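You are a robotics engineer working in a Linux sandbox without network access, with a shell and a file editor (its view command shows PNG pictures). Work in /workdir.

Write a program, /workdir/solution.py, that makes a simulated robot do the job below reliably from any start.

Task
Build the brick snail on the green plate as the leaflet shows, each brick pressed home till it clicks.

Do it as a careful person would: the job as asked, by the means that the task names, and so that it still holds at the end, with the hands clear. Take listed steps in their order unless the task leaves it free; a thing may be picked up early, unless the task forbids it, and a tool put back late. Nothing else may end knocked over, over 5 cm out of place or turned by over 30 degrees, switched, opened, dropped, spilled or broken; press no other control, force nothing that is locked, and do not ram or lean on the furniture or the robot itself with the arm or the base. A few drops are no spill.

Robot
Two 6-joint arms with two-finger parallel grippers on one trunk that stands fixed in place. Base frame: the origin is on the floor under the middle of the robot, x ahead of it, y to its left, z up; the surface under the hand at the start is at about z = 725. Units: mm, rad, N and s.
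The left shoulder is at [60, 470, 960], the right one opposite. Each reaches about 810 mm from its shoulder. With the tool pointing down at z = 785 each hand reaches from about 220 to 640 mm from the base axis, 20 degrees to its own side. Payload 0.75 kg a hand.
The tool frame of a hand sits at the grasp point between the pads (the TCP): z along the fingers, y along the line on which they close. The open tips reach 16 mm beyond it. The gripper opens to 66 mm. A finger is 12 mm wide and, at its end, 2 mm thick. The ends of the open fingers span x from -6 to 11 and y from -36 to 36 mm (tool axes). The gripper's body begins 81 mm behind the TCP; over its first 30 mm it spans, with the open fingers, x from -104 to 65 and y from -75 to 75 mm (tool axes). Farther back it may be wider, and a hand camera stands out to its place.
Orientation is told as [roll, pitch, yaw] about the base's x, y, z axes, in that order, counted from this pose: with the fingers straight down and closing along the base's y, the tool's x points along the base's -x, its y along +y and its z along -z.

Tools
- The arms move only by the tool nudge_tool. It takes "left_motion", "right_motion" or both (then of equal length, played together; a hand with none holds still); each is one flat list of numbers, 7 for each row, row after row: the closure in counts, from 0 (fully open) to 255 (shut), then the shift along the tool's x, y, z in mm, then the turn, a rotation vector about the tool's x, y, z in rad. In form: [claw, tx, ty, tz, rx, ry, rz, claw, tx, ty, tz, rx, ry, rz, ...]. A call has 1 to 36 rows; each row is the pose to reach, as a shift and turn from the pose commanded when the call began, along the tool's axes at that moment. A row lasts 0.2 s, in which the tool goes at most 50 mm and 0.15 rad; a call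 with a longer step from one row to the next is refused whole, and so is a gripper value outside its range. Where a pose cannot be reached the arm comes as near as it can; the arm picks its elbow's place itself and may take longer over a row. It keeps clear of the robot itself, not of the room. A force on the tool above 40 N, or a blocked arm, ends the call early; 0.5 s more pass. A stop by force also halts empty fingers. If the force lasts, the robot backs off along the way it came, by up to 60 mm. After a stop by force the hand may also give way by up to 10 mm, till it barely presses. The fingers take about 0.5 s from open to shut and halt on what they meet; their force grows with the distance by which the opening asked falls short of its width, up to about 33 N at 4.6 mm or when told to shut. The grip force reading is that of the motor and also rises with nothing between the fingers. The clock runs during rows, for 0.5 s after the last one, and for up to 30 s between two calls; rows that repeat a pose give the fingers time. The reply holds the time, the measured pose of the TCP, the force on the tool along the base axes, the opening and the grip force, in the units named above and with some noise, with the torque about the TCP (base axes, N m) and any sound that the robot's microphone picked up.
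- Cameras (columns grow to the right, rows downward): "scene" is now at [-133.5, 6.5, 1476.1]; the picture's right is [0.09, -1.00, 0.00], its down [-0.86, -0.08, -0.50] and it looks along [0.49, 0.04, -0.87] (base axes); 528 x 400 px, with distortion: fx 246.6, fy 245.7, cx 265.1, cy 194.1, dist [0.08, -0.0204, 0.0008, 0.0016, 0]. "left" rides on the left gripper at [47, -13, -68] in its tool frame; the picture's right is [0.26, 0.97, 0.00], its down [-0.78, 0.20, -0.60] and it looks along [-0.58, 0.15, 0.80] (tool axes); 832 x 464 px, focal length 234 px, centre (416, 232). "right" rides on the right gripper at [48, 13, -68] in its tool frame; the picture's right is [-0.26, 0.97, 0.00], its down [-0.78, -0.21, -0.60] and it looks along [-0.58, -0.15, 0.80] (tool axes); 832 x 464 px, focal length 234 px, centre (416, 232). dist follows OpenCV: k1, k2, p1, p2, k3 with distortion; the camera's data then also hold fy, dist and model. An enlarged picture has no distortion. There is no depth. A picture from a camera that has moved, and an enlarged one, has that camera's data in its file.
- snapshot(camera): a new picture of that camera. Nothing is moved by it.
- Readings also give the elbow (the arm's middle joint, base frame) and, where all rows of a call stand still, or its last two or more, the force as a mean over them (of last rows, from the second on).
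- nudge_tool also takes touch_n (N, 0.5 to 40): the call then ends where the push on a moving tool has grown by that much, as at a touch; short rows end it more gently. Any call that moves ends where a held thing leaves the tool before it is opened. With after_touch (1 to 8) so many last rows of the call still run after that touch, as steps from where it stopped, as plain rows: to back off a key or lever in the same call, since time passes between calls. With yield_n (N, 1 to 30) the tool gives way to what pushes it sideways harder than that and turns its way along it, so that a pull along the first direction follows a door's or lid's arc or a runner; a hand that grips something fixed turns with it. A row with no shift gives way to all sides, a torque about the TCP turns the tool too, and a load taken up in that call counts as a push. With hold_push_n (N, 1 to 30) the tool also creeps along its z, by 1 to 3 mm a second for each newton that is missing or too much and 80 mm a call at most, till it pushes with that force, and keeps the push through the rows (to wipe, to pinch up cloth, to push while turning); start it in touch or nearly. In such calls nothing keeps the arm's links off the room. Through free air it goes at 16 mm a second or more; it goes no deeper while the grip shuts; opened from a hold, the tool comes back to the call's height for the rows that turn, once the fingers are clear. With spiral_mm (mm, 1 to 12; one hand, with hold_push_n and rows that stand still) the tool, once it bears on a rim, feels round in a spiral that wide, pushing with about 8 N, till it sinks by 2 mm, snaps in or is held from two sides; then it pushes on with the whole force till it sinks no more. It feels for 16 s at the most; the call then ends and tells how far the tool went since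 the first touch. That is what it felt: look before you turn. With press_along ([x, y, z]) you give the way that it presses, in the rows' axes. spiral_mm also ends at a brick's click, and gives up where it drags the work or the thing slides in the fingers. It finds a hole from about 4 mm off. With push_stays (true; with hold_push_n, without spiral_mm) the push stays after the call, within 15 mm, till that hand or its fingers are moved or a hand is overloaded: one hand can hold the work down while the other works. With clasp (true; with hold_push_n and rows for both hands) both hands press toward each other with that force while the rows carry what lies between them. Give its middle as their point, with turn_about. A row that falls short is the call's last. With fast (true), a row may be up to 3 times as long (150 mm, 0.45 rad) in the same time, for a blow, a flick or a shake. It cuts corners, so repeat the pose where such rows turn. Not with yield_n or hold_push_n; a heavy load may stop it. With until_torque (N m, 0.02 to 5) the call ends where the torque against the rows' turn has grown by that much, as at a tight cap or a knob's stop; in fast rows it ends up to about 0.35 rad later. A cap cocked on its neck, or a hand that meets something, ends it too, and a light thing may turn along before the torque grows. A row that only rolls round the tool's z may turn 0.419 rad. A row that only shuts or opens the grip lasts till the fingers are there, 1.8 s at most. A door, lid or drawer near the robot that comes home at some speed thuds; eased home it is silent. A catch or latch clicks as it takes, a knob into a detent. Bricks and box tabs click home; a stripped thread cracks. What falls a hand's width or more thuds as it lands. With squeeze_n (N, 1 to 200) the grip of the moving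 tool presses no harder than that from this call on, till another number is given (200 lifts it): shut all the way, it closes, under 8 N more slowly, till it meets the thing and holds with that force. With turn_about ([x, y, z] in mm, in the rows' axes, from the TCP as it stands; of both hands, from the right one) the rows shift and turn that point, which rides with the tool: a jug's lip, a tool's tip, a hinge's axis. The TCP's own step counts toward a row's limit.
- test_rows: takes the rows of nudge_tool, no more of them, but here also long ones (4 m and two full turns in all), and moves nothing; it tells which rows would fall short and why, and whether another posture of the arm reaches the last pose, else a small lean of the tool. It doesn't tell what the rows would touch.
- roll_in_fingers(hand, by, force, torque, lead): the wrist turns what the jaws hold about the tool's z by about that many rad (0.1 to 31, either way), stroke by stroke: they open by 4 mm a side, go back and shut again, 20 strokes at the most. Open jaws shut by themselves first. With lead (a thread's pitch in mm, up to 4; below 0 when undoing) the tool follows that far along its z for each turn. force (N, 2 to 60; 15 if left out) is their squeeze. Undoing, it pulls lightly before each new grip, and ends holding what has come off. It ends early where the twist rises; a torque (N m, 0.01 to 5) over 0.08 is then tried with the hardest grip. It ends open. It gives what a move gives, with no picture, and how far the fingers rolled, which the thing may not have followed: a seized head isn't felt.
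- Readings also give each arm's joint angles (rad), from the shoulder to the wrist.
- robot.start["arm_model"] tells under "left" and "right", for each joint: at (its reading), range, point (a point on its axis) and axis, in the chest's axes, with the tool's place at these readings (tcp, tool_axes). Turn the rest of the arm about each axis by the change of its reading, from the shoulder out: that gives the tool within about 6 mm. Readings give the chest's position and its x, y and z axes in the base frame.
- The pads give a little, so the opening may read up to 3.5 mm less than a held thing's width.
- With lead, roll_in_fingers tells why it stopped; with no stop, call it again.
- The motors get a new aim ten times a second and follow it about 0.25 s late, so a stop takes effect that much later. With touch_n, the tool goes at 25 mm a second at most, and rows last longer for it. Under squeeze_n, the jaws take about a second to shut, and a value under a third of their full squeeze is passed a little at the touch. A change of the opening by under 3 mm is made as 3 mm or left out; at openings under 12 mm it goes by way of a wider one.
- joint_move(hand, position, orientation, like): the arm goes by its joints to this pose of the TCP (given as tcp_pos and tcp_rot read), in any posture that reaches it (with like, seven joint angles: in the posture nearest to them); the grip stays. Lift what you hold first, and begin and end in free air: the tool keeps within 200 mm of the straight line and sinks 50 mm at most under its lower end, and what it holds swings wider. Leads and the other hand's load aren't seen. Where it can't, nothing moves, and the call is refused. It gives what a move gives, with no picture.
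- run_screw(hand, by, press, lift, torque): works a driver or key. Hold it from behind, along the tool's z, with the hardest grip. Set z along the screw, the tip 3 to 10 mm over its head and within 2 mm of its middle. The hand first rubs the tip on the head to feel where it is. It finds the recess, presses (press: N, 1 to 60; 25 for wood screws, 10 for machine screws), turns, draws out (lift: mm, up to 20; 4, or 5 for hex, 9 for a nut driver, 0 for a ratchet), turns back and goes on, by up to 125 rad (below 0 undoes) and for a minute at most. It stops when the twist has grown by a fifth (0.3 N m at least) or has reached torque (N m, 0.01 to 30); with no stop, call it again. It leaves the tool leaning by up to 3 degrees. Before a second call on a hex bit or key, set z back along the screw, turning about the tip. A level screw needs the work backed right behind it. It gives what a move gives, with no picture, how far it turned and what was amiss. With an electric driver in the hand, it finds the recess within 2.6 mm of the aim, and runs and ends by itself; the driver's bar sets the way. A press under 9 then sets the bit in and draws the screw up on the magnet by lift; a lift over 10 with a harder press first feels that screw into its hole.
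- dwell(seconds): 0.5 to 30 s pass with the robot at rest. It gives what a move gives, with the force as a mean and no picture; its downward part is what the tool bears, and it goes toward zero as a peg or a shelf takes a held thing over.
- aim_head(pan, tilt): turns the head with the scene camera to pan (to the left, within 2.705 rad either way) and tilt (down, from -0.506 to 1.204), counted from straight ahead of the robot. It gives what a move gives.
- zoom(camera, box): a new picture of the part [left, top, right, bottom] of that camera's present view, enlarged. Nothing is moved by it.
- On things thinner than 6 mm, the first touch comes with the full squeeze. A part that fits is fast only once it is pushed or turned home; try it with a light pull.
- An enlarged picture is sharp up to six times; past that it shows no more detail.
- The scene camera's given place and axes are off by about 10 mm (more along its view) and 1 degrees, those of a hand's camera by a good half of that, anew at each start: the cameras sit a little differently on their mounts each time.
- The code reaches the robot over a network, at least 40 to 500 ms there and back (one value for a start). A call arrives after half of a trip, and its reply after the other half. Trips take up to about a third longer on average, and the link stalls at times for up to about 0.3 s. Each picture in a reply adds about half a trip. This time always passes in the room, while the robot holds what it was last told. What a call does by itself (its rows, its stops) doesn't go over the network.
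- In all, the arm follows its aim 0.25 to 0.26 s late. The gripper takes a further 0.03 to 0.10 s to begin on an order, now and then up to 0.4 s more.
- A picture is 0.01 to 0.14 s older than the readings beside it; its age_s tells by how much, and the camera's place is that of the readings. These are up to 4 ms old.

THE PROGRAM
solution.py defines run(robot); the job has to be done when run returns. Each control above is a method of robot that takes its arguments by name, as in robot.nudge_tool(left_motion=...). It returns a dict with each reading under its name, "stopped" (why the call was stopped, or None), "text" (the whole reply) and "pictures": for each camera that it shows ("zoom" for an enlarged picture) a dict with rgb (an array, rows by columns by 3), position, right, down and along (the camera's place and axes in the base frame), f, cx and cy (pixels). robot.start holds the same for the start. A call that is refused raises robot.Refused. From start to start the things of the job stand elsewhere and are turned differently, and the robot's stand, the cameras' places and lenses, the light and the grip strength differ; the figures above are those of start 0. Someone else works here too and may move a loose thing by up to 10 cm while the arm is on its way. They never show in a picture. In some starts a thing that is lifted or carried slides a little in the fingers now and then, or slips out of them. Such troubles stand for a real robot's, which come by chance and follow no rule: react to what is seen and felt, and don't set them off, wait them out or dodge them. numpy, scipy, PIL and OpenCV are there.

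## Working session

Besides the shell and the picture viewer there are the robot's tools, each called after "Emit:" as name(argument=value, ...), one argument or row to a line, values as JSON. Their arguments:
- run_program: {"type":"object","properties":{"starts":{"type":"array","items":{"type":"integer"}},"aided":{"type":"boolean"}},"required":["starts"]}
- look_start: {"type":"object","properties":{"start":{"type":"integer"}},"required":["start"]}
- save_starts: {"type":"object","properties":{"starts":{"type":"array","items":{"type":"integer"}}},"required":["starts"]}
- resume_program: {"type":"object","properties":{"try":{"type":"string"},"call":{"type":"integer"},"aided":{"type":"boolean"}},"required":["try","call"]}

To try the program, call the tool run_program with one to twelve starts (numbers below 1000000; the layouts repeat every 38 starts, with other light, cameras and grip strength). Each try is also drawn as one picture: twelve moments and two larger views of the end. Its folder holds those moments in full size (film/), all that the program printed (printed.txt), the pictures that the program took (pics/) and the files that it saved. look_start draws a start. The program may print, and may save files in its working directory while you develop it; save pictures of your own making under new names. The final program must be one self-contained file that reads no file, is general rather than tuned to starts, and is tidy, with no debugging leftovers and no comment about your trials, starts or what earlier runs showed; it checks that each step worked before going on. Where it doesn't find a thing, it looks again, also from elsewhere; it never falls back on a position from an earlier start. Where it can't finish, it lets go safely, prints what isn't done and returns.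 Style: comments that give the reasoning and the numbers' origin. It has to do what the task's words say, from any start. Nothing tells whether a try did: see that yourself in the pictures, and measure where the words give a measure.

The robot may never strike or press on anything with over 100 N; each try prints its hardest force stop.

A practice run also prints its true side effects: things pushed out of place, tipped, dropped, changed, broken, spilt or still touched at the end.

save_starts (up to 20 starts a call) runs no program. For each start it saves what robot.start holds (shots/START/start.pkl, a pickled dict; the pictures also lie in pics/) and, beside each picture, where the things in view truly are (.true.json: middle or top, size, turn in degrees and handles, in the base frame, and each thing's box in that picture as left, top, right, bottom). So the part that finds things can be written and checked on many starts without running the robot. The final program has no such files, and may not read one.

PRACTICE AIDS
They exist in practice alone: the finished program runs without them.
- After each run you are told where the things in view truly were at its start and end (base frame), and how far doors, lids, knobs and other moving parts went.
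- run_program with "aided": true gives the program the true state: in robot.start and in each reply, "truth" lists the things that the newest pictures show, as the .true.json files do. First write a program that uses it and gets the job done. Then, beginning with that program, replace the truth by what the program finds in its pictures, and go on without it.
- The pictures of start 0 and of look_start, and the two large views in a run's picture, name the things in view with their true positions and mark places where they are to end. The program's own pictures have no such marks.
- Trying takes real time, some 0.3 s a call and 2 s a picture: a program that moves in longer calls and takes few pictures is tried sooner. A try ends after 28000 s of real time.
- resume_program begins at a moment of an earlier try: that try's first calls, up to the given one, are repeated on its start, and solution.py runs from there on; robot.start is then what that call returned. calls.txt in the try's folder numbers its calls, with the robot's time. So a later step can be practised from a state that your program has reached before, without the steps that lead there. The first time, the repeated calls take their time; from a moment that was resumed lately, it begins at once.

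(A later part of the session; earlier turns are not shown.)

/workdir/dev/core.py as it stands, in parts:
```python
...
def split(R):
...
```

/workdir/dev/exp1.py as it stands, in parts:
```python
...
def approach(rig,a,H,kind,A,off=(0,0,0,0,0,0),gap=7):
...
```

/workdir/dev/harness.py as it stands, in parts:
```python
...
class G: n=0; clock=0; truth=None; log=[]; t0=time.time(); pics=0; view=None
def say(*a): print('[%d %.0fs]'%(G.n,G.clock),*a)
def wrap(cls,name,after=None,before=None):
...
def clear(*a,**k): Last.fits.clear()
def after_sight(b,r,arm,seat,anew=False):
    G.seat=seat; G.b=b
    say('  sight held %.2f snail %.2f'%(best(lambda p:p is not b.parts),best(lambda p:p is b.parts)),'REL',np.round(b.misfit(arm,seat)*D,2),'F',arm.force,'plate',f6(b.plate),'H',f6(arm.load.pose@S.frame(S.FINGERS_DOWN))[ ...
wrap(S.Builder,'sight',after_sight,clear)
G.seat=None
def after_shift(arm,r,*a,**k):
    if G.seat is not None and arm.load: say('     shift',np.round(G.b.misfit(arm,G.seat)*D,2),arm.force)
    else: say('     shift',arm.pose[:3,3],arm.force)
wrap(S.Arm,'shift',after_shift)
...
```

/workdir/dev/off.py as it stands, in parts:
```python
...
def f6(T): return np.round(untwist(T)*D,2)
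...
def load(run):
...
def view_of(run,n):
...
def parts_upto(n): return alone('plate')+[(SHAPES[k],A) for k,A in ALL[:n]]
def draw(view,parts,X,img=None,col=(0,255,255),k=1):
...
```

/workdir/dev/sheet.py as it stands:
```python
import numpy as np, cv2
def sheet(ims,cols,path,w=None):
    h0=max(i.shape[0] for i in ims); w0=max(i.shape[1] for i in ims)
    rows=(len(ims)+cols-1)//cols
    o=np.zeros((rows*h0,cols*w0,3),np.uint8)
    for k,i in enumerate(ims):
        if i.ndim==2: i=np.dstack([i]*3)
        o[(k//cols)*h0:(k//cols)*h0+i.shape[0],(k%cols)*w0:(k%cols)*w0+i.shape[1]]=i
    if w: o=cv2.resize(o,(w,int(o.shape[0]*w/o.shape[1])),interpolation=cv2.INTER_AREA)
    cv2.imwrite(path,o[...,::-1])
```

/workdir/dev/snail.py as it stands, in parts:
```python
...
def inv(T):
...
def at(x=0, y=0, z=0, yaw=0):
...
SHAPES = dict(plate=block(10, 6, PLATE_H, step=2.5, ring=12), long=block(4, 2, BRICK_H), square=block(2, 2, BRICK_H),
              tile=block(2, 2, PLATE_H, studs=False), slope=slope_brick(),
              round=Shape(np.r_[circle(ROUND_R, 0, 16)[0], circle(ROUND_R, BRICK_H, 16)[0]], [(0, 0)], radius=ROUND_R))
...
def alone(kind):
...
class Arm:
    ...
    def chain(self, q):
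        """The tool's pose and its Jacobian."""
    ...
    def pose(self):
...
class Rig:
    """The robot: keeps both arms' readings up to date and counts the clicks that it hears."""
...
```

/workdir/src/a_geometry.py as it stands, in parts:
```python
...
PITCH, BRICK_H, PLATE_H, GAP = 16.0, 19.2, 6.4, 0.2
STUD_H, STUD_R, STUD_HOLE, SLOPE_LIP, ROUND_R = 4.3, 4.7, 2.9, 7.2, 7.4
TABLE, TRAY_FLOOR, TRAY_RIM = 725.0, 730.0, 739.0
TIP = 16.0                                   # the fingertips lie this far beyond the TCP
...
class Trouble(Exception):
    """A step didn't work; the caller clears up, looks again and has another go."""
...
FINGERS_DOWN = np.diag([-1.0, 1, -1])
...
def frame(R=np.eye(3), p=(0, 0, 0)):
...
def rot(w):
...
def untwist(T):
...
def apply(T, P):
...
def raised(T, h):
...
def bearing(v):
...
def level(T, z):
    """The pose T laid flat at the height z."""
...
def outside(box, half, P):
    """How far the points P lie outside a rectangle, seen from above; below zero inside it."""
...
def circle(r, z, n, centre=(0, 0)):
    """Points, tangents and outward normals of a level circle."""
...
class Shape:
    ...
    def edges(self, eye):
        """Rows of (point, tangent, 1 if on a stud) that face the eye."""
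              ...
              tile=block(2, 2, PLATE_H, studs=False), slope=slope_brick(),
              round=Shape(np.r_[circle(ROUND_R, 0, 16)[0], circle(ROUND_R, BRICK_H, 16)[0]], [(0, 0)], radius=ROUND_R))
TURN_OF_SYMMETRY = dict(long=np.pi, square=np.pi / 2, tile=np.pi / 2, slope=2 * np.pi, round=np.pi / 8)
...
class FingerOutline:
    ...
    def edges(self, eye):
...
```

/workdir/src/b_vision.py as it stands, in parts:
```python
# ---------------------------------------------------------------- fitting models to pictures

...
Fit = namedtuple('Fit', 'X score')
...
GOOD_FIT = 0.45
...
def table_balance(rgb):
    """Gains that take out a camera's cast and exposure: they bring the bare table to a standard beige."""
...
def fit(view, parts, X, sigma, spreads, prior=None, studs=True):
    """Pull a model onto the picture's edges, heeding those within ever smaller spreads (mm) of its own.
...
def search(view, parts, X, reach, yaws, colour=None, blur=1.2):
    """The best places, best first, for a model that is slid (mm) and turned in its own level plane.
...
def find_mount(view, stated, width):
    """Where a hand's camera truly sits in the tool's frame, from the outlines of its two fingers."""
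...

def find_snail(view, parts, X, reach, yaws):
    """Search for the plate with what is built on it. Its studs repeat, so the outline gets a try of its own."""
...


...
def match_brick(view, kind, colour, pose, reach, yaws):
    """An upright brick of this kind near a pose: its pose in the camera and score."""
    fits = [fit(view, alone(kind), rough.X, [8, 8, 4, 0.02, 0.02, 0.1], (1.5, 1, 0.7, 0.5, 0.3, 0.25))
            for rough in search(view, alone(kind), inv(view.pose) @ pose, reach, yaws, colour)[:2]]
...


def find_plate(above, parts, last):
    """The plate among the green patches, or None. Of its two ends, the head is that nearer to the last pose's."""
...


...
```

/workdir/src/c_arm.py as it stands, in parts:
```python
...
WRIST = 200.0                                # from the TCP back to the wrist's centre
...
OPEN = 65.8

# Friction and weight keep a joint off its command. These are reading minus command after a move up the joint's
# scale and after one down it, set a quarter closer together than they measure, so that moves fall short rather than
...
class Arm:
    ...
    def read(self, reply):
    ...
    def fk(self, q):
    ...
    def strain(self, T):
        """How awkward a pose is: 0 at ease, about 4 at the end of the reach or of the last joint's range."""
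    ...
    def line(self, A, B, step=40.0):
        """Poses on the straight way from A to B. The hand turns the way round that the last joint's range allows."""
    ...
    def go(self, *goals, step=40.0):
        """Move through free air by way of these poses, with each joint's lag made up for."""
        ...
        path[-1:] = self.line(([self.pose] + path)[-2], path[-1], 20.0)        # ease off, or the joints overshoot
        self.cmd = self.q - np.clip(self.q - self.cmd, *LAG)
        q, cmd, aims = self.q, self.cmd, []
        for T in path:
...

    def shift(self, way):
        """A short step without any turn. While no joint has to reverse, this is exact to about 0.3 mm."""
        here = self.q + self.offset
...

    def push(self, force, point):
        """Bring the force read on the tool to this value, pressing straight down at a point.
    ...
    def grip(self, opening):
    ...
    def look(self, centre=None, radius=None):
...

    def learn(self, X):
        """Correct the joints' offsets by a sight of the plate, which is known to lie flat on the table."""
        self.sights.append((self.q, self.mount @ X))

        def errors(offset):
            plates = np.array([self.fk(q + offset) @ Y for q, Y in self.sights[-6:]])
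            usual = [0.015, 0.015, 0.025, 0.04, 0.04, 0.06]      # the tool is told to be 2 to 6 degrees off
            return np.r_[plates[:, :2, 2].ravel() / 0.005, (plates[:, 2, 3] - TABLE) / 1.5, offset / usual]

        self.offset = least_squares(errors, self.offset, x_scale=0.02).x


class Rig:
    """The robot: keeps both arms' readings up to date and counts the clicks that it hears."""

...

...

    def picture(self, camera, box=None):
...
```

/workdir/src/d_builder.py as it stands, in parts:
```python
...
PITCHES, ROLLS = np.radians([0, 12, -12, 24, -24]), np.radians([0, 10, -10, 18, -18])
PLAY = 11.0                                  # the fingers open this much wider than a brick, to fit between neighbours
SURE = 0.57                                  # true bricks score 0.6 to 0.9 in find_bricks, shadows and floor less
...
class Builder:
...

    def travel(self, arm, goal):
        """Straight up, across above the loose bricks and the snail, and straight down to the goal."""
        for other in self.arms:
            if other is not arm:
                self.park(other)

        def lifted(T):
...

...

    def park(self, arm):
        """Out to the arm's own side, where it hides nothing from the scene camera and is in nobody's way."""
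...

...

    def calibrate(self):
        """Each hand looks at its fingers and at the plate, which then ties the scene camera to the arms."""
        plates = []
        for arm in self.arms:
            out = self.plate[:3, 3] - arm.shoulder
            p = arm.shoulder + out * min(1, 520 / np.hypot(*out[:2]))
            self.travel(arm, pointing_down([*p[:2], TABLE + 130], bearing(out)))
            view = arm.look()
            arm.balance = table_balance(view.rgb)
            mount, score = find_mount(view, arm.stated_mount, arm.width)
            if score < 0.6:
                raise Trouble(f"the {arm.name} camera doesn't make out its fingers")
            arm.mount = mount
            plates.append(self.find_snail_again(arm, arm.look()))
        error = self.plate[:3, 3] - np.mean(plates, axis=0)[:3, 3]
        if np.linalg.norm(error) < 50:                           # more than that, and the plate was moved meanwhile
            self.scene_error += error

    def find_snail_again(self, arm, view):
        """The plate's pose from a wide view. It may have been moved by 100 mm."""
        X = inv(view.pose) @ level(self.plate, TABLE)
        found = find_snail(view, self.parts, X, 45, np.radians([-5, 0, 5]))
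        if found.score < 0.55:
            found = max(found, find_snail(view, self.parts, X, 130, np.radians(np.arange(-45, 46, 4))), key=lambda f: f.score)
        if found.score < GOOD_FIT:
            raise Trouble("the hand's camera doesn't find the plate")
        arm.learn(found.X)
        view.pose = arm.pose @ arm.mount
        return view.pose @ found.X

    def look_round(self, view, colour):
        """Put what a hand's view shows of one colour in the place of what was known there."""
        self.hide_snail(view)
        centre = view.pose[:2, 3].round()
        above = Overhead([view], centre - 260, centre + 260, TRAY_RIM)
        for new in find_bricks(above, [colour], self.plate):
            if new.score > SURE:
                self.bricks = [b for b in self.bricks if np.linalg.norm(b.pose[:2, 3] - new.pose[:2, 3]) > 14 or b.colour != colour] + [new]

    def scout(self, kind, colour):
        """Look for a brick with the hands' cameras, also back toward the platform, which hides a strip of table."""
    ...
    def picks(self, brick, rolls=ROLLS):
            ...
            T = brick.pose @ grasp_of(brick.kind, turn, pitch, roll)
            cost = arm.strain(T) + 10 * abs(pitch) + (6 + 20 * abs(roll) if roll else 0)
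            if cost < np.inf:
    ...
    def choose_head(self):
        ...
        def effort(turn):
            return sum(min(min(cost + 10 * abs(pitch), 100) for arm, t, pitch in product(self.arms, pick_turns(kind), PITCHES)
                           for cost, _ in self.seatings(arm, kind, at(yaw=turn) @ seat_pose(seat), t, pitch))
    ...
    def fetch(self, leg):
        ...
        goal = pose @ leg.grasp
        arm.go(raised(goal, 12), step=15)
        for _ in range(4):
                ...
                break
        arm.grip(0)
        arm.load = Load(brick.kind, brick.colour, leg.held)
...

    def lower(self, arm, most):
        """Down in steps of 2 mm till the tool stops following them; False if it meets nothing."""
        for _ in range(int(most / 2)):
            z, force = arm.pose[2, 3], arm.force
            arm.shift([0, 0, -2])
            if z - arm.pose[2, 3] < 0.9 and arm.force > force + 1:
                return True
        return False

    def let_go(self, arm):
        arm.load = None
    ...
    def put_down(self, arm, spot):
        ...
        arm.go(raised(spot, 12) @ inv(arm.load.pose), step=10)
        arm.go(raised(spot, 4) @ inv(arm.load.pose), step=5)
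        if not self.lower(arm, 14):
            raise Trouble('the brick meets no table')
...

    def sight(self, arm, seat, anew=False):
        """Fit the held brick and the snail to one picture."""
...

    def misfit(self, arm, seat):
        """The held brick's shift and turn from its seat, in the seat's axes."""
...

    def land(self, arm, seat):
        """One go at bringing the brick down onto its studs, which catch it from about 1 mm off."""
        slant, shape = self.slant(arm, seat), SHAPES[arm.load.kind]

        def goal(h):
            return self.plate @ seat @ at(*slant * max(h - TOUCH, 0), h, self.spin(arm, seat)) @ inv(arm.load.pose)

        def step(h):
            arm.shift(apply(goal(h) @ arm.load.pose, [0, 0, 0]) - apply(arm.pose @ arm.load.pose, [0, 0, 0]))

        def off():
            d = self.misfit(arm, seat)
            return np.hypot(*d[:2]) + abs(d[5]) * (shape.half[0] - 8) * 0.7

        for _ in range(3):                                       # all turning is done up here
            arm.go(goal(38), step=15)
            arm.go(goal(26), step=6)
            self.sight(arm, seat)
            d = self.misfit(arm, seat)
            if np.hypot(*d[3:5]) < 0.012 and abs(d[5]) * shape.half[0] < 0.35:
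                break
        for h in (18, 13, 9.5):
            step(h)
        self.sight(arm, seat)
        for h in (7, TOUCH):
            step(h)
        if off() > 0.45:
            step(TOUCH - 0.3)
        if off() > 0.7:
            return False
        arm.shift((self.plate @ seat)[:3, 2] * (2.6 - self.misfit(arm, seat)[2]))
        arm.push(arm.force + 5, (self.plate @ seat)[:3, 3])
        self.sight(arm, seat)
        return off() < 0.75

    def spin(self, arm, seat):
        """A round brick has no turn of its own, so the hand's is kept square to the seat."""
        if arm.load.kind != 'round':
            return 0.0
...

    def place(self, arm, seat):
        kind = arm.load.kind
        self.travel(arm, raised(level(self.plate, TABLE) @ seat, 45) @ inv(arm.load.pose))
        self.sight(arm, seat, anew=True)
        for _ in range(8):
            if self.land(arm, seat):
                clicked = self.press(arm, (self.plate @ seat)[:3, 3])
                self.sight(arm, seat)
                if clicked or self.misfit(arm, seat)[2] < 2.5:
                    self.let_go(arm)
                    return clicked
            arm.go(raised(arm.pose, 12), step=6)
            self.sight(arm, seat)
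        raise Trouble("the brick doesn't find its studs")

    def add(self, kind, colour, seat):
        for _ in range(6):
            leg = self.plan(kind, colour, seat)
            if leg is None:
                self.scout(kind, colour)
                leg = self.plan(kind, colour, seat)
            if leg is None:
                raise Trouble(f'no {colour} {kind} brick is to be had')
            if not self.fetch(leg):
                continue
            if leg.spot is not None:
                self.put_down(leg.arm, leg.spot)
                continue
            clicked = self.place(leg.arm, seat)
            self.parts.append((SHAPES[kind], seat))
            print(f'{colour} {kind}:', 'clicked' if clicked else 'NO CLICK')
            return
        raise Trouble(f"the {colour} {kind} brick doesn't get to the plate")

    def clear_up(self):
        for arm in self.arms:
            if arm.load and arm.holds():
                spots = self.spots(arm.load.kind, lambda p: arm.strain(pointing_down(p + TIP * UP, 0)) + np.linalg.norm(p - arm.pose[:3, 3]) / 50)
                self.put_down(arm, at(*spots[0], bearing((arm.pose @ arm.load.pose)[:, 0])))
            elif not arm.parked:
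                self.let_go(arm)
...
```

```bash
cd /workdir/dev; python3 t12.py 011_start1 219 229; cat > t18.py <<'E'
from off import *
import types,sys
for run in sys.argv[1:]:
    s=int(run.split('start')[1])%38; L=load(run)
    rig=S.Rig(types.SimpleNamespace(start=pickle.load(open(f'/workdir/shots/{s}/start.pkl','rb'))))
    calls={e['n']:e for e in L if e['control']=='nudge_tool'}
    for arm in rig.arms:
        X=[];Y=[];p=None
        for e in L:
            if e['control']=='state' and e['arm']==arm.name:
                r=calls[e['n']]['r']; J=arm.chain(e['q'])[1]; tau=J.T@np.r_[r[arm.name+'_wrist_force'],np.array(r[arm.name+'_ft_torque'])*1e3]
                if p is not None and np.abs(e['q']-p[0]).max()<0.03 and max(e['force'],p[3])>9 and max(e['force'],p[3])<33 and not r['stopped']: X.append(e['q']-e['cmd']-p[1]); Y.append(tau-p[2])
                p=(e['q'],e['q']-e['cmd'],tau,e['force'])
        X=np.array(X);Y=np.array(Y)
        if len(X): print(run,arm.name,len(X),'K',(X*Y).sum(0)/(X*X).sum(0)/1e3,'K2',(Y*Y).sum(0)/(X*Y).sum(0)/1e3,'rms',X.std(0)*1e3)
E
python3 t18.py 011_start1 011_start2
```

```text
219 2 R dcmd [  0.0  11.9   5.1  13.9   3.5  -0.0] dq [ -2.3   0.1   0.9   7.1  -4.3  -2.4] lag [ -5.7 -24.8 -12.5  -9.4  -0.4  -6.0]
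221 2 R dcmd [  0.0  21.9   9.4  24.2   6.6  -0.0] dq [ -2.1  -0.2   1.3   6.5  -1.4  -1.0] lag [ -7.8 -47.0 -20.6 -27.2  -8.4  -6.9]
222 2 R dcmd [  0.0  19.8   8.5  21.1   6.0  -0.0] dq [ -6.2  -0.6   3.1  27.7   0.4  -6.7] lag [-14.0 -67.4 -25.9 -20.6 -14.0 -13.6]
223 2 R dcmd [  0.0  20.8   8.9  19.4   6.5   0.0] dq [ -2.3   2.7  -1.0  16.3   7.0   0.1] lag [-16.3 -85.5 -35.8 -23.7 -13.5 -13.5]
224 2 R dcmd [  0.0  12.6   5.4  11.2   4.0   0.0] dq [ -0.5  -0.1   1.2   3.7   0.2   0.4] lag [-16.8 -98.2 -40.0 -31.2 -17.2 -13.1]
225 2 R dcmd [  0.0  14.3   6.1  12.5   4.5   0.0] dq [ -1.7  -0.2   5.0  14.3   1.2  -0.7] lag [-18.5 -112.7 -41.1 -29.4 -20.5 -13.8]
226 2 R dcmd [-18.2 -110.0 -44.7 -23.5 -18.3 -16.9] dq [  0.3   2.7  -3.5   5.9   2.2  -3.1] lag [  0.0   0.0   0.0   0.0   0.0   0.0]
228 1   dcmd [  0.0   0.0   0.0   0.0   0.0   0.0] dq [  0.4  -1.0   0.9  -1.6  -4.0  -1.7] lag [  0.4  -1.0   0.9  -1.6  -4.0  -1.7]
229 3 R dcmd [ -0.0 -90.8  -9.9   8.3  67.8 -13.8] dq [  0.0 -61.8  -3.0   2.2  65.7  -6.4] lag [  0.4  28.0   7.9  -7.6  -6.1   5.7]
011_start1 left 17 K [163.23 216.87 331.11  37.87  92.89   5.93] K2 [410.62 233.41 416.54  71.94 331.1  169.93] rms [ 1.67 23.23  9.55  5.8   4.16  1.93]
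011_start1 right 18 K [  9.16 208.92 256.61  33.81  68.75  10.86] K2 [7454.82  242.12  425.29   55.73  310.63   52.45] rms [ 1.43 28.63 12.44  4.65  5.87  2.31]
011_start2 left 32 K [ 86.61 215.61 421.71  31.42 149.77  14.52] K2 [2366.99  266.36  541.48   56.24  362.86   66.14] rms [ 0.93 29.82 10.55  6.61  5.81  1.92]
011_start2 right 4 K [-282.97  475.65  143.26   12.28   65.84   -2.77] K2 [-508.42  538.07 3141.51   15.12   68.48  -16.29] rms [0.96 5.12 0.94 4.5  6.15 3.11]
```

```bash
cd /workdir; grep -A9 "PLAN slope orange left cost 1.8" runs/011_start1/printed.txt | cut -c1-220;  grep -A4 "PLAN tile red left cost 8.1" runs/011_start2/printed.txt | cut -c1-200; head -3 runs/011_start5/printed.txt | cut -c1-200; cd dev; python3 show.py 011_start5 9 10 w=1200
```

```text
[275 422s] PLAN slope orange left cost 1.8 at [473. 293. 727.] lean [ 0. -0.] yaw -42 spot None real 652
[278 426s]   spy 0.76 [20.5  7.9 -0.9  0.   0.   2.4]
[281 430s]   spy 0.82 [ 0.5 -1.4 -0.3  0.   0.   0.2]
[288 440s]   fetched True 30.4 0.82 [ 0.1  0.  -0.   0.2  0.6  0.1]
orange slope: the hand's camera doesn't find the plate
[296 458s]      shift [364.45  59.88 750.64] 3.8
[297 459s]      shift [364.45  59.78 750.64] 5.7
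[309 476s] SURVEY [306.6 -10.1 725.    0.    0.  156.8] [('sqy', 286, -314, 727, 0.78), ('sqy', 298, 186, 726, 0.81), ('tir', 352, -218, 728, 0.89), ('slo', 354, 66, 727, 0.81), ('rob', 242, 362, 728, 0.73), ('rob', 279,
[309 476s] PLAN slope orange left cost 0.0 at [354.  66. 727.] lean [ 0. -0.] yaw -25 spot None real 733
[311 492s]   spy 0.69 [-19.2  -0.5  -0.9   0.    0.    1.6]
[257 389s] PLAN tile red left cost 8.1 at [ 379. -114.  729.] lean [-24.  -1.] yaw -88 spot None real 571
[260 396s]   spy 0.86 [ 5.3 -9.4  1.6  0.   0.   0.2]
[263 399s]   spy 0.05 None
[266 403s]   fetched False 65.9 0.92 
[267 410s] PLAN tile red right cost 8.9 at [ 368. -221.  729.] lean [ 0. -0.] yaw 0 spot [275.   0. 725.   0.   0.   0.] real 591
[7 7s] SURVEY [441.8 -57.  725.    0.    0.  165.3] [('loy', 404, 262, 726, 0.8), ('loy', 307, -235, 729, 0.71), ('sqy', 400, 180, 727, 0.81), ('sqy', 287, -314, 728, 0.72), ('lor', 331, 380, 726, 0.7
Traceback (most recent call last):
  File "/workdir/dev/harness.py", line 69, in run
```

View /workdir/pics/show.png

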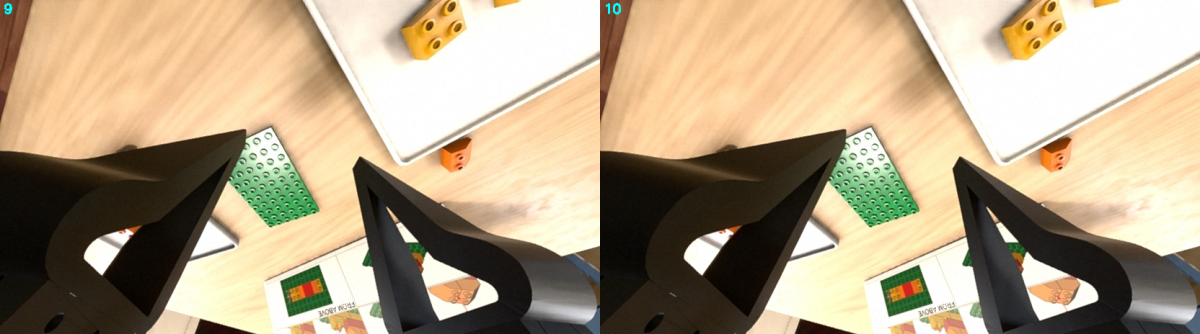

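```bash
cd /workdir/dev; cat > t19.py <<'E'
from off import *
v,e=view_of('011_start1',291); print(e['n'])
parts=parts_upto(4); H=e['load'][2]; Xh=inv(e['mount'])@H
v.blockers.append((SHAPES['slope'],Xh,2.5))
W=at(297,-15,725,np.radians(156.8)); X=inv(v.pose)@W
r=search(v,parts,X,45,np.radians([-5,0,5]),'green',blur=1.5); print([(round(f.score,2),f6(v.pose@f.X)) for f in r])
f=find_snail(v,parts,X,45,np.radians([-5,0,5])); print(f.score,f6(v.pose@f.X))
im=draw(v,parts,r[0].X); im=draw(v,alone('slope'),Xh,im,(255,0,255))
g=find_snail(v,parts,inv(v.pose)@at(325,-24,726,np.radians(157)),10,np.radians([-2,0,2])); print(g.score,f6(v.pose@g.X))
sheet([im,draw(v,parts,g.X)],2,'/workdir/pics/show.png')
E
python3 t19.py
```

```text
291
[(0.34, array([300.32,  -7.24, 725.  ,   0.  ,   0.  , 156.81])), (0.34, array([301.31,  -9.71, 725.  ,  -0.  ,   0.  , 161.81])), (0.21, array([284.08,   4.82, 725.  ,  -0.  ,   0.  , 151.81]))]
0.5312675703616995 [300.82  -8.88 726.09  -0.2   -0.41 159.3 ]
0.4946781725216821 [330.74 -20.2  726.1   -0.22  -0.48 159.27]
```

View /workdir/pics/show.png

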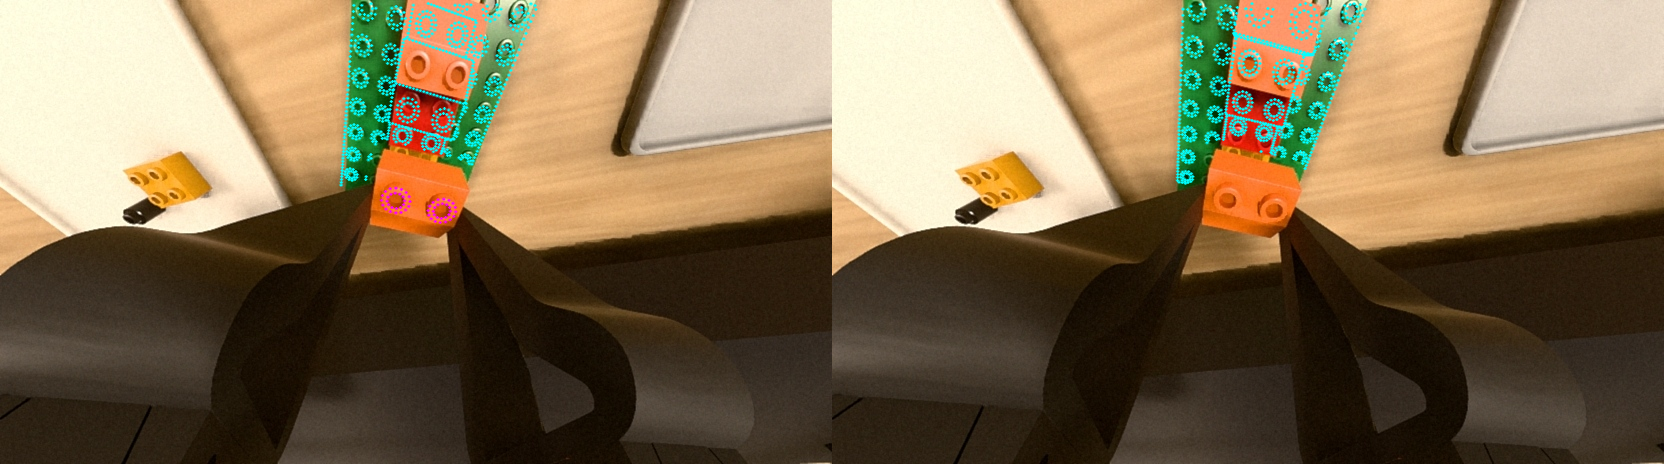

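```bash
cd /workdir/src; python3 - <<'E'
def sub(s,a,b,new):
    i=s.index(a); j=s.index(b,i) if b else len(s); return s[:i]+new+s[j:]
s=open('a_geometry.py').read()
s=s.replace("4.3, 4.7, 2.9, 7.2, 7.4","4.2, 4.7, 2.9, 7.2, 7.7")
s=s.replace("circle(ROUND_R, BRICK_H, 16)[0]]","circle(ROUND_R, BRICK_H - GAP, 16)[0]]")
open('a_geometry.py','w').write(s)

s=open('b_vision.py').read()
s=sub(s,"def find_snail(","# ------",'''def best_of(fits):
    return max(fits, key=lambda f: f.score, default=Fit(np.eye(4), 0.0))


def find_snail(view, parts, X, reach, yaws):
    """Search for the plate with what is built on it."""
    sigma, starts = [10, 10, 10, 0.07, 0.07, 0.07], [X]
    for rough in search(view, parts, X, reach, yaws, 'green', blur=1.5)[:2]:
        starts += [rough.X, fit(view, parts, rough.X, sigma, (4, 3, 2, 1), studs=False).X]
    best = best_of(fit(view, parts, start, sigma, (2, 1.5, 1, 1, 0.5, 0.3, 0.3)) for start in starts)
    while True:                                      # the studs also match a row or two further on, only less well
        other = best_of(fit(view, parts, best.X @ at(x * PITCH, y * PITCH), sigma, (1.5, 1, 0.5, 0.3, 0.3))
                        for x, y in ((1, 0), (-1, 0), (2, 0), (-2, 0), (0, 1), (0, -1)))
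        if other.score < best.score + 0.005:
            return best
        best = other


''')
s=sub(s,"    fits = [fit(view, alone(kind), rough.X","def find_plate",'''    return best_of(fit(view, alone(kind), rough.X, [8, 8, 4, 0.02, 0.02, 0.1], (1.5, 1, 0.7, 0.5, 0.3, 0.25))
                   for rough in search(view, alone(kind), inv(view.pose) @ pose, reach, yaws, colour)[:2])


''')
open('b_vision.py','w').write(s)

s=open('c_arm.py').read()
s=sub(s,"# Friction and weight keep","Load =",'''# Friction and weight keep a joint off its command: these are reading minus command after a move up the joint's scale
# and after one down it. STIFFNESS (N mm / rad) is the torque that the readings show for each rad of that lag.
LAG = np.array([[-2, -6, -7, -5, -1, -1], [2.5, 36, 0, 0, 5, 3]]) * 1e-3
STIFFNESS = np.array([200, 235, 350, 50, 90, 15]) * 1e3
USUAL_OFFSET = np.array([0.025, 0.015, 0.025, 0.04, 0.04, 0.06])       # the tool lies 2 to 6 degrees off its readings

''')
s=s.replace("        self.cmd = self.q - np.clip(self.q - self.cmd, *LAG)\n","        self.cmd = self.q - np.clip(self.q - self.cmd, LAG[0] - 0.007, LAG[1] + 0.007)   # the robot may have given way\n")
s=sub(s,"    def learn(self, X):","class Rig",'''    def learn(self, X):
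        """Correct the offsets that tilt and lift the tool by a sight of the plate, which lies flat on the table."""
        self.sights.append((self.q, self.mount @ X))

        def errors(middle):
            offset = np.r_[self.offset[0], middle, self.offset[5]]
            plates = np.array([self.fk(q + offset) @ Y for q, Y in self.sights[-5:]])
            return np.r_[plates[:, :2, 2].ravel() / 0.005, (plates[:, 2, 3] - TABLE) / 1.5, offset / USUAL_OFFSET]

        self.offset[1:5] = least_squares(errors, self.offset[1:5], x_scale=0.02).x


''')
s=s.replace('''"""A short step without any turn. While no joint has to reverse, this is exact to about 0.3 mm."""''','''"""A short step without any turn, which the robot follows more exactly than one that turns."""''')
open('c_arm.py','w').write(s)

s=open('d_builder.py').read()
s=sub(s,"    def calibrate(self):","    def look_round",'''    def calibrate(self):
        """Each hand looks at its fingers and at the plate. That ties both arms and the scene camera together."""
        for arm in self.arms:
            out = self.plate[:3, 3] - arm.shoulder
            distance, back = np.hypot(*out[:2]), WRIST + 140
            lean = np.arcsin(np.clip((distance - 530) / back, 0, 0.7))          # from afar it points at the plate
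            self.travel(arm, self.plate @ at(yaw=bearing(out) - bearing(self.plate[:, 0]))
                        @ frame(FINGERS_DOWN @ rot([0, -lean, 0])) @ at(z=WRIST - back))
            view = arm.look()
            arm.balance = table_balance(view.rgb)
            mount, score = find_mount(view, arm.stated_mount, arm.width)
            if score < 0.6:
                raise Trouble(f"the {arm.name} camera doesn't make out its fingers")
            arm.mount = mount
            self.find_snail_again(arm, arm.look())

        def errors(x):                                           # the plate's place, and each arm's offsets
            plate, rows = self.plate @ at(x[0], x[1], 0, x[2]), [x[:3] / [20, 20, 0.02]]
            for arm, offset in zip(self.arms, x[3:].reshape(2, 6)):
                q, Y = arm.sights[-1]
                rows += [untwist(inv(plate) @ arm.fk(q + offset) @ Y) / [2, 2, 1.5, 0.005, 0.005, 0.01], offset / USUAL_OFFSET]
            return np.concatenate(rows)

        x = least_squares(errors, np.zeros(15), x_scale=[10, 10] + [0.02] * 13).x
        if np.hypot(*x[:2]) > 50 or np.abs(errors(x)).max() > 4:
            raise Trouble('the plate was moved while the hands looked at it')
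        self.arms[0].offset, self.arms[1].offset = x[3:].reshape(2, 6)
        self.scene_error -= self.plate[:3, :3] @ [x[0], x[1], 0]

    def find_snail_again(self, arm, view):
        """The plate's pose from a wide view. It may have been moved by 100 mm."""
        X = inv(view.pose) @ level(self.plate, TABLE)
        found = find_snail(view, self.parts, X, 40, np.radians([-5, 0, 5]))
        if found.score < 0.6:
            found = best_of([found, find_snail(view, self.parts, X, 130, np.radians(np.arange(-44, 45, 4)))])
        if found.score < 0.55:
            raise Trouble("the hand's camera doesn't find the plate")
        arm.learn(found.X)
        view.pose = arm.pose @ arm.mount
        return view.pose @ found.X

''')
s=s.replace("cost = arm.strain(T) + 10 * abs(pitch) +","cost = arm.strain(T) + LEAN_COST * abs(pitch) +").replace("min(cost + 10 * abs(pitch), 100)","min(cost + LEAN_COST * abs(pitch), 100)")
s=s.replace("PLAY = 11.0 ","LEAN_COST = 18.0                             # for each rad: a lean of 12 degrees is as bad as the end of the reach\nPLAY = 11.0 ")
s=sub(s,"        arm.go(raised(goal, 12), step=15)","        arm.grip(0)",'''        arm.go(raised(goal, 14), step=15)
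        for h in (6, 0, 0, 0):
            miss = apply(raised(goal, h), [0, 0, TIP]) - apply(arm.pose, [0, 0, TIP])
            if np.hypot(*miss[:2]) > 1.8 or abs(miss[2]) > (1 if brick.kind == 'tile' else 2):
                arm.shift(miss)
''')
s=sub(s,"    def lower(self","    def let_go",'''    def lower(self, arm, most):
        """Down in short steps till the tool lags 4 mm behind them, which is about 6 N; False if it meets nothing."""
        z = arm.pose[2, 3]
        for down in np.arange(2.5, most + 5, 2.5):
            arm.shift([0, 0, -2.5])
            if arm.pose[2, 3] - (z - down) > 4:
                return True
        return False

''')
s=s.replace("arm.go(raised(spot, 4) @ inv(arm.load.pose), step=5)\n        if not self.lower(arm, 14):","arm.shift([0, 0, spot[2, 3] + 2 - (arm.pose @ arm.load.pose)[2, 3]])\n        if not self.lower(arm, 10):")
s=sub(s,"    def sight(self","    def misfit",'''    def approach(self, arm, seat):
        """Bring the held brick over the plate, and find that from where the camera sees one of its edges."""
        plate = level(self.plate, TABLE)
        goal = raised(plate @ seat, 45) @ inv(arm.load.pose)
        eye = inv(plate) @ goal @ frame(p=arm.mount[:3, 3])
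        back = eye[:2, 0] / np.linalg.norm(eye[:2, 0])           # the picture ends 8 degrees behind the fingers' way
        foot = eye[:2, 3] - eye[:2, 2] * eye[2, 3] / eye[2, 2]
        self.travel(arm, at(*plate[:2, :2] @ back * max(np.abs(back) @ SHAPES['plate'].half - back @ foot, 0)) @ self.lifted(goal))
        view = arm.look()
        self.mask_load(arm, view)
        self.plate = self.find_snail_again(arm, view)

    def mask_load(self, arm, view):
        fingers = view.blockers
        self.hide_snail(view)
        view.blockers = fingers + [(SHAPES[arm.load.kind], self.feel(arm, view), 2.5)]

    def sight(self, arm, seat):
        """Fit the held brick and the snail to one picture. False if the snail isn't where it was."""
        view = arm.look(apply(self.plate @ seat, [0, 0, 10]), 50 if arm.load.kind == 'round' else 80)
        self.mask_load(arm, view)
        return self.follow_snail(view)

    def follow_snail(self, view):
        found = fit(view, self.parts, inv(view.pose) @ self.plate, [4, 4, 4, 0.03, 0.03, 0.03], (2.5, 2, 1.5, 1, 0.7, 0.5, 0.3, 0.3))
        if found.score > 0.5:
            self.plate = view.pose @ found.X
        return found.score > 0.5

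''')
s=sub(s,"    def land(self","    def spin",'''    def land(self, arm, seat):
        """One go at bringing the brick down onto its studs, which catch it from about 1 mm off.

        The joints read in steps of 0.1 degrees, nearly 1 mm at the tool, so every step is steered by a picture."""
        slant, shape = self.slant(arm, seat), SHAPES[arm.load.kind]

        def goal(h):
            return self.plate @ seat @ at(*slant * max(h - TOUCH, 0), h, self.spin(arm, seat)) @ inv(arm.load.pose)

        def step(h):
            arm.shift((goal(h) @ arm.load.pose - arm.pose @ arm.load.pose)[:3, 3])
            return self.sight(arm, seat)

        def off():
            d = self.misfit(arm, seat)
            return np.hypot(*d[:2]) + 0.5 * abs(d[5]) * (shape.half[0] - 8)

        self.travel(arm, goal(36), climb=self.misfit(arm, seat)[2] > 30)
        for again in (True, True, False):                        # all turning is done up here
            arm.go(goal(24), step=6)
            if not self.sight(arm, seat):
                return None
            d = self.misfit(arm, seat)
            if not again or np.hypot(*d[3:5]) < 0.014 and abs(d[5]) * shape.half[0] < 0.4:
                break
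            arm.go(goal(36), step=15)
        if not all(step(h) for h in (15, 10, 7.3, TOUCH)):
            return None
        for _ in range(2):
            if off() > 0.5 and not step(min(self.misfit(arm, seat)[2], TOUCH) - 0.2):
                return None
        if off() > 0.75:
            return False
        arm.shift((self.plate @ seat)[:3, 2] * (2.8 - self.misfit(arm, seat)[2]))
        arm.push(arm.force + 5, (self.plate @ seat)[:3, 3])
        return not self.sight(arm, seat) or off() < (1.2 if arm.load.kind == 'round' else 0.85)

''')
s=sub(s,"    def place(self","    def add(",'''    def place(self, arm, seat):
        """Set the held brick on its seat, press it and let go. True if it clicked."""
        landed = None
        try:
            for _ in range(10):
                if landed is None:
                    self.approach(arm, seat)
                landed = self.land(arm, seat)
                if landed:
                    return self.press(arm, (self.plate @ seat)[:3, 3])
                arm.go(raised(arm.pose, 10), step=6)
            raise Trouble("the brick doesn't find its studs")
        finally:                                                 # on its studs it would take the snail along
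            if arm.load and self.misfit(arm, seat)[2] < TOUCH + 1:
                self.let_go(arm)

    def inspect(self, arm, kind, colour, seat):
        """With the hand clear above a seat: the shift and turn of the brick there, or None if there is none."""
        arm.grip(OPEN)
        view = arm.look(apply(self.plate @ seat, [0, 0, 10]), 60 if kind == 'round' else 80)
        fingers = view.blockers
        view.blockers = fingers + [(SHAPES[kind], inv(view.pose) @ self.plate @ seat, 4)]
        if not self.follow_snail(view):
            self.plate = self.find_snail_again(arm, view)
        view.blockers = fingers
        self.hide_snail(view, -0.3)
        X = inv(view.pose) @ self.plate @ seat
        found = best_of(fit(view, alone(kind), X @ at(z=z), [0.3, 0.3, 3, 0.03, 0.03, 0.01], (1, 0.7, 0.5, 0.3, 0.25)) for z in (0, 3))
        return untwist(inv(X) @ found.X) if found.score > GOOD_FIT else None

    def press_again(self, arm, kind, seat):
        """Press a brick that sits on its studs with the shut fingertips. True if it clicked."""
        shape = SHAPES[kind]
        top = self.plate @ seat @ at(shape.studs[:, 0].mean() if len(shape.studs) else 0, 0, shape.top + (STUD_H if kind == 'round' else 0))
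        goal = frame(arm.pose[:3, :3], top[:3, 3]) @ at(z=-TIP)
        arm.grip(0)
        arm.go(raised(goal, 18), step=10)
        for h in (11, 6):
            arm.shift((raised(goal, h) - arm.pose)[:3, 3])
        clicked = self.lower(arm, 10) and self.press(arm, top[:3, 3])
        arm.go(raised(arm.pose, 25), step=12)
        return clicked

''')
s=sub(s,"            clicked = self.place(leg.arm, seat)","        raise Trouble(f\"the {colour}",'''            clicked = self.place(leg.arm, seat)
            for _ in range(3):
                d = self.inspect(leg.arm, kind, colour, seat)
                if clicked or d is None:
                    break
                clicked = self.press_again(leg.arm, kind, seat)
            if d is None and not clicked:
                raise Trouble("the brick isn't on its seat")
            self.parts.append((SHAPES[kind], seat))
            print(f'{colour} {kind}:', 'clicked' if clicked else 'NO CLICK')
            return
''')
s=sub(s,"    def travel(self","    def park(",'''    def lifted(self, T):
        """The tool's pose, raised if need be till a held brick, 26 mm under the TCP, is well above everything."""
        tops = [TRAY_FLOOR + BRICK_H]
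        if self.plate is not None:                               # the snail counts in full from 50 mm off
            tops += [pose[2, 3] + shape.top - max(outside(pose, shape.half, T[:3, 3]) - 50, 0) for shape, pose in self.snail()]
        return raised(T, max(max(tops) + 50 - T[2, 3], 0))

    def travel(self, arm, goal, climb=True):
        """Straight up, across above the loose bricks and the snail, and straight down to the goal."""
        self.make_way(arm)
        start = self.lifted(arm.pose)
        arm.go(*[start, *map(self.lifted, arm.line(start, goal))] * int(climb), goal)

    def make_way(self, arm):
        for other in self.arms:
            if other is not arm:
                self.park(other)

''')
s=s.replace('''                for other in self.arms:
                    if other is not leg.arm:
                        self.park(other)
''','''                self.make_way(leg.arm)
''')
open('d_builder.py','w').write(s)

s=open('../dev/harness.py').read()
s=s.replace("def after_sight(b,r,arm,seat,anew=False):","def after_sight(b,r,arm,seat):")
s=s.replace("wrap(S.Builder,'sight',after_sight,clear)","wrap(S.Builder,'sight',after_sight,clear); wrap(S.Builder,'approach',after_sight,clear)\nwrap(S.Builder,'inspect',lambda b,r,*a: say('  inspect %.2f %.2f'%(best(lambda p:p is not b.parts),best(lambda p:p is b.parts)),None if r is None else r*D),clear)\nwrap(S.Builder,'land',lambda b,r,*a: say('  LANDED',r))")
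s=s.replace("""    if G.seat is not None and arm.load: say('     shift',np.round(G.b.misfit(arm,G.seat)*D,2),arm.force)
    else: say('     shift',arm.pose[:3,3],arm.force)""","""    G.log.append(dict(n=G.n,control='shift',way=np.array(a[0]),seat=None if G.seat is None else G.b.plate@G.seat))""")
s=s.replace("    G.seat=seat; G.b=b\n","    G.seat=seat; G.b=b; G.log.append(dict(n=G.n,control='sight',rel=b.misfit(arm,seat),plate=b.plate,seat=seat,kind=arm.load.kind))\n")
s=s.replace("say('  sight held %.2f snail %.2f'","say('  sight %.2f %.2f'")
open('../dev/harness.py','w').write(s)
E
cd ../dev; sh mk.sh; python3 - <<'E'
from off import *
import time
v,e=view_of('011_start1',291); parts=parts_upto(4); v.blockers.append((SHAPES['slope'],inv(e['mount'])@e['load'][2],2.5))
t=time.time(); f=find_snail(v,parts,inv(v.pose)@at(297,-15,725,np.radians(156.8)),40,np.radians([-5,0,5])); print(f.score,f6(v.pose@f.X),time.time()-t)
v,e=view_of('011_start5',10); X=inv(v.pose)@at(441.8,-57,725,np.radians(165.3))
f=find_snail(v,alone('plate'),X,40,np.radians([-5,0,5])); print(f.score,f6(v.pose@f.X))
T=at(yaw=0.3)@frame(FINGERS_DOWN@rot([0,-0.3,0])); print(T[:3,2])
E
```

```text
0.6872798911690202 [315.82 -14.54 726.4   -0.25  -0.66 159.26] 1.964315414428711
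0.4799604611801933 [431.83 -57.44 727.98   0.51   3.91 165.07]
[ 0.28  0.09 -0.96]
```

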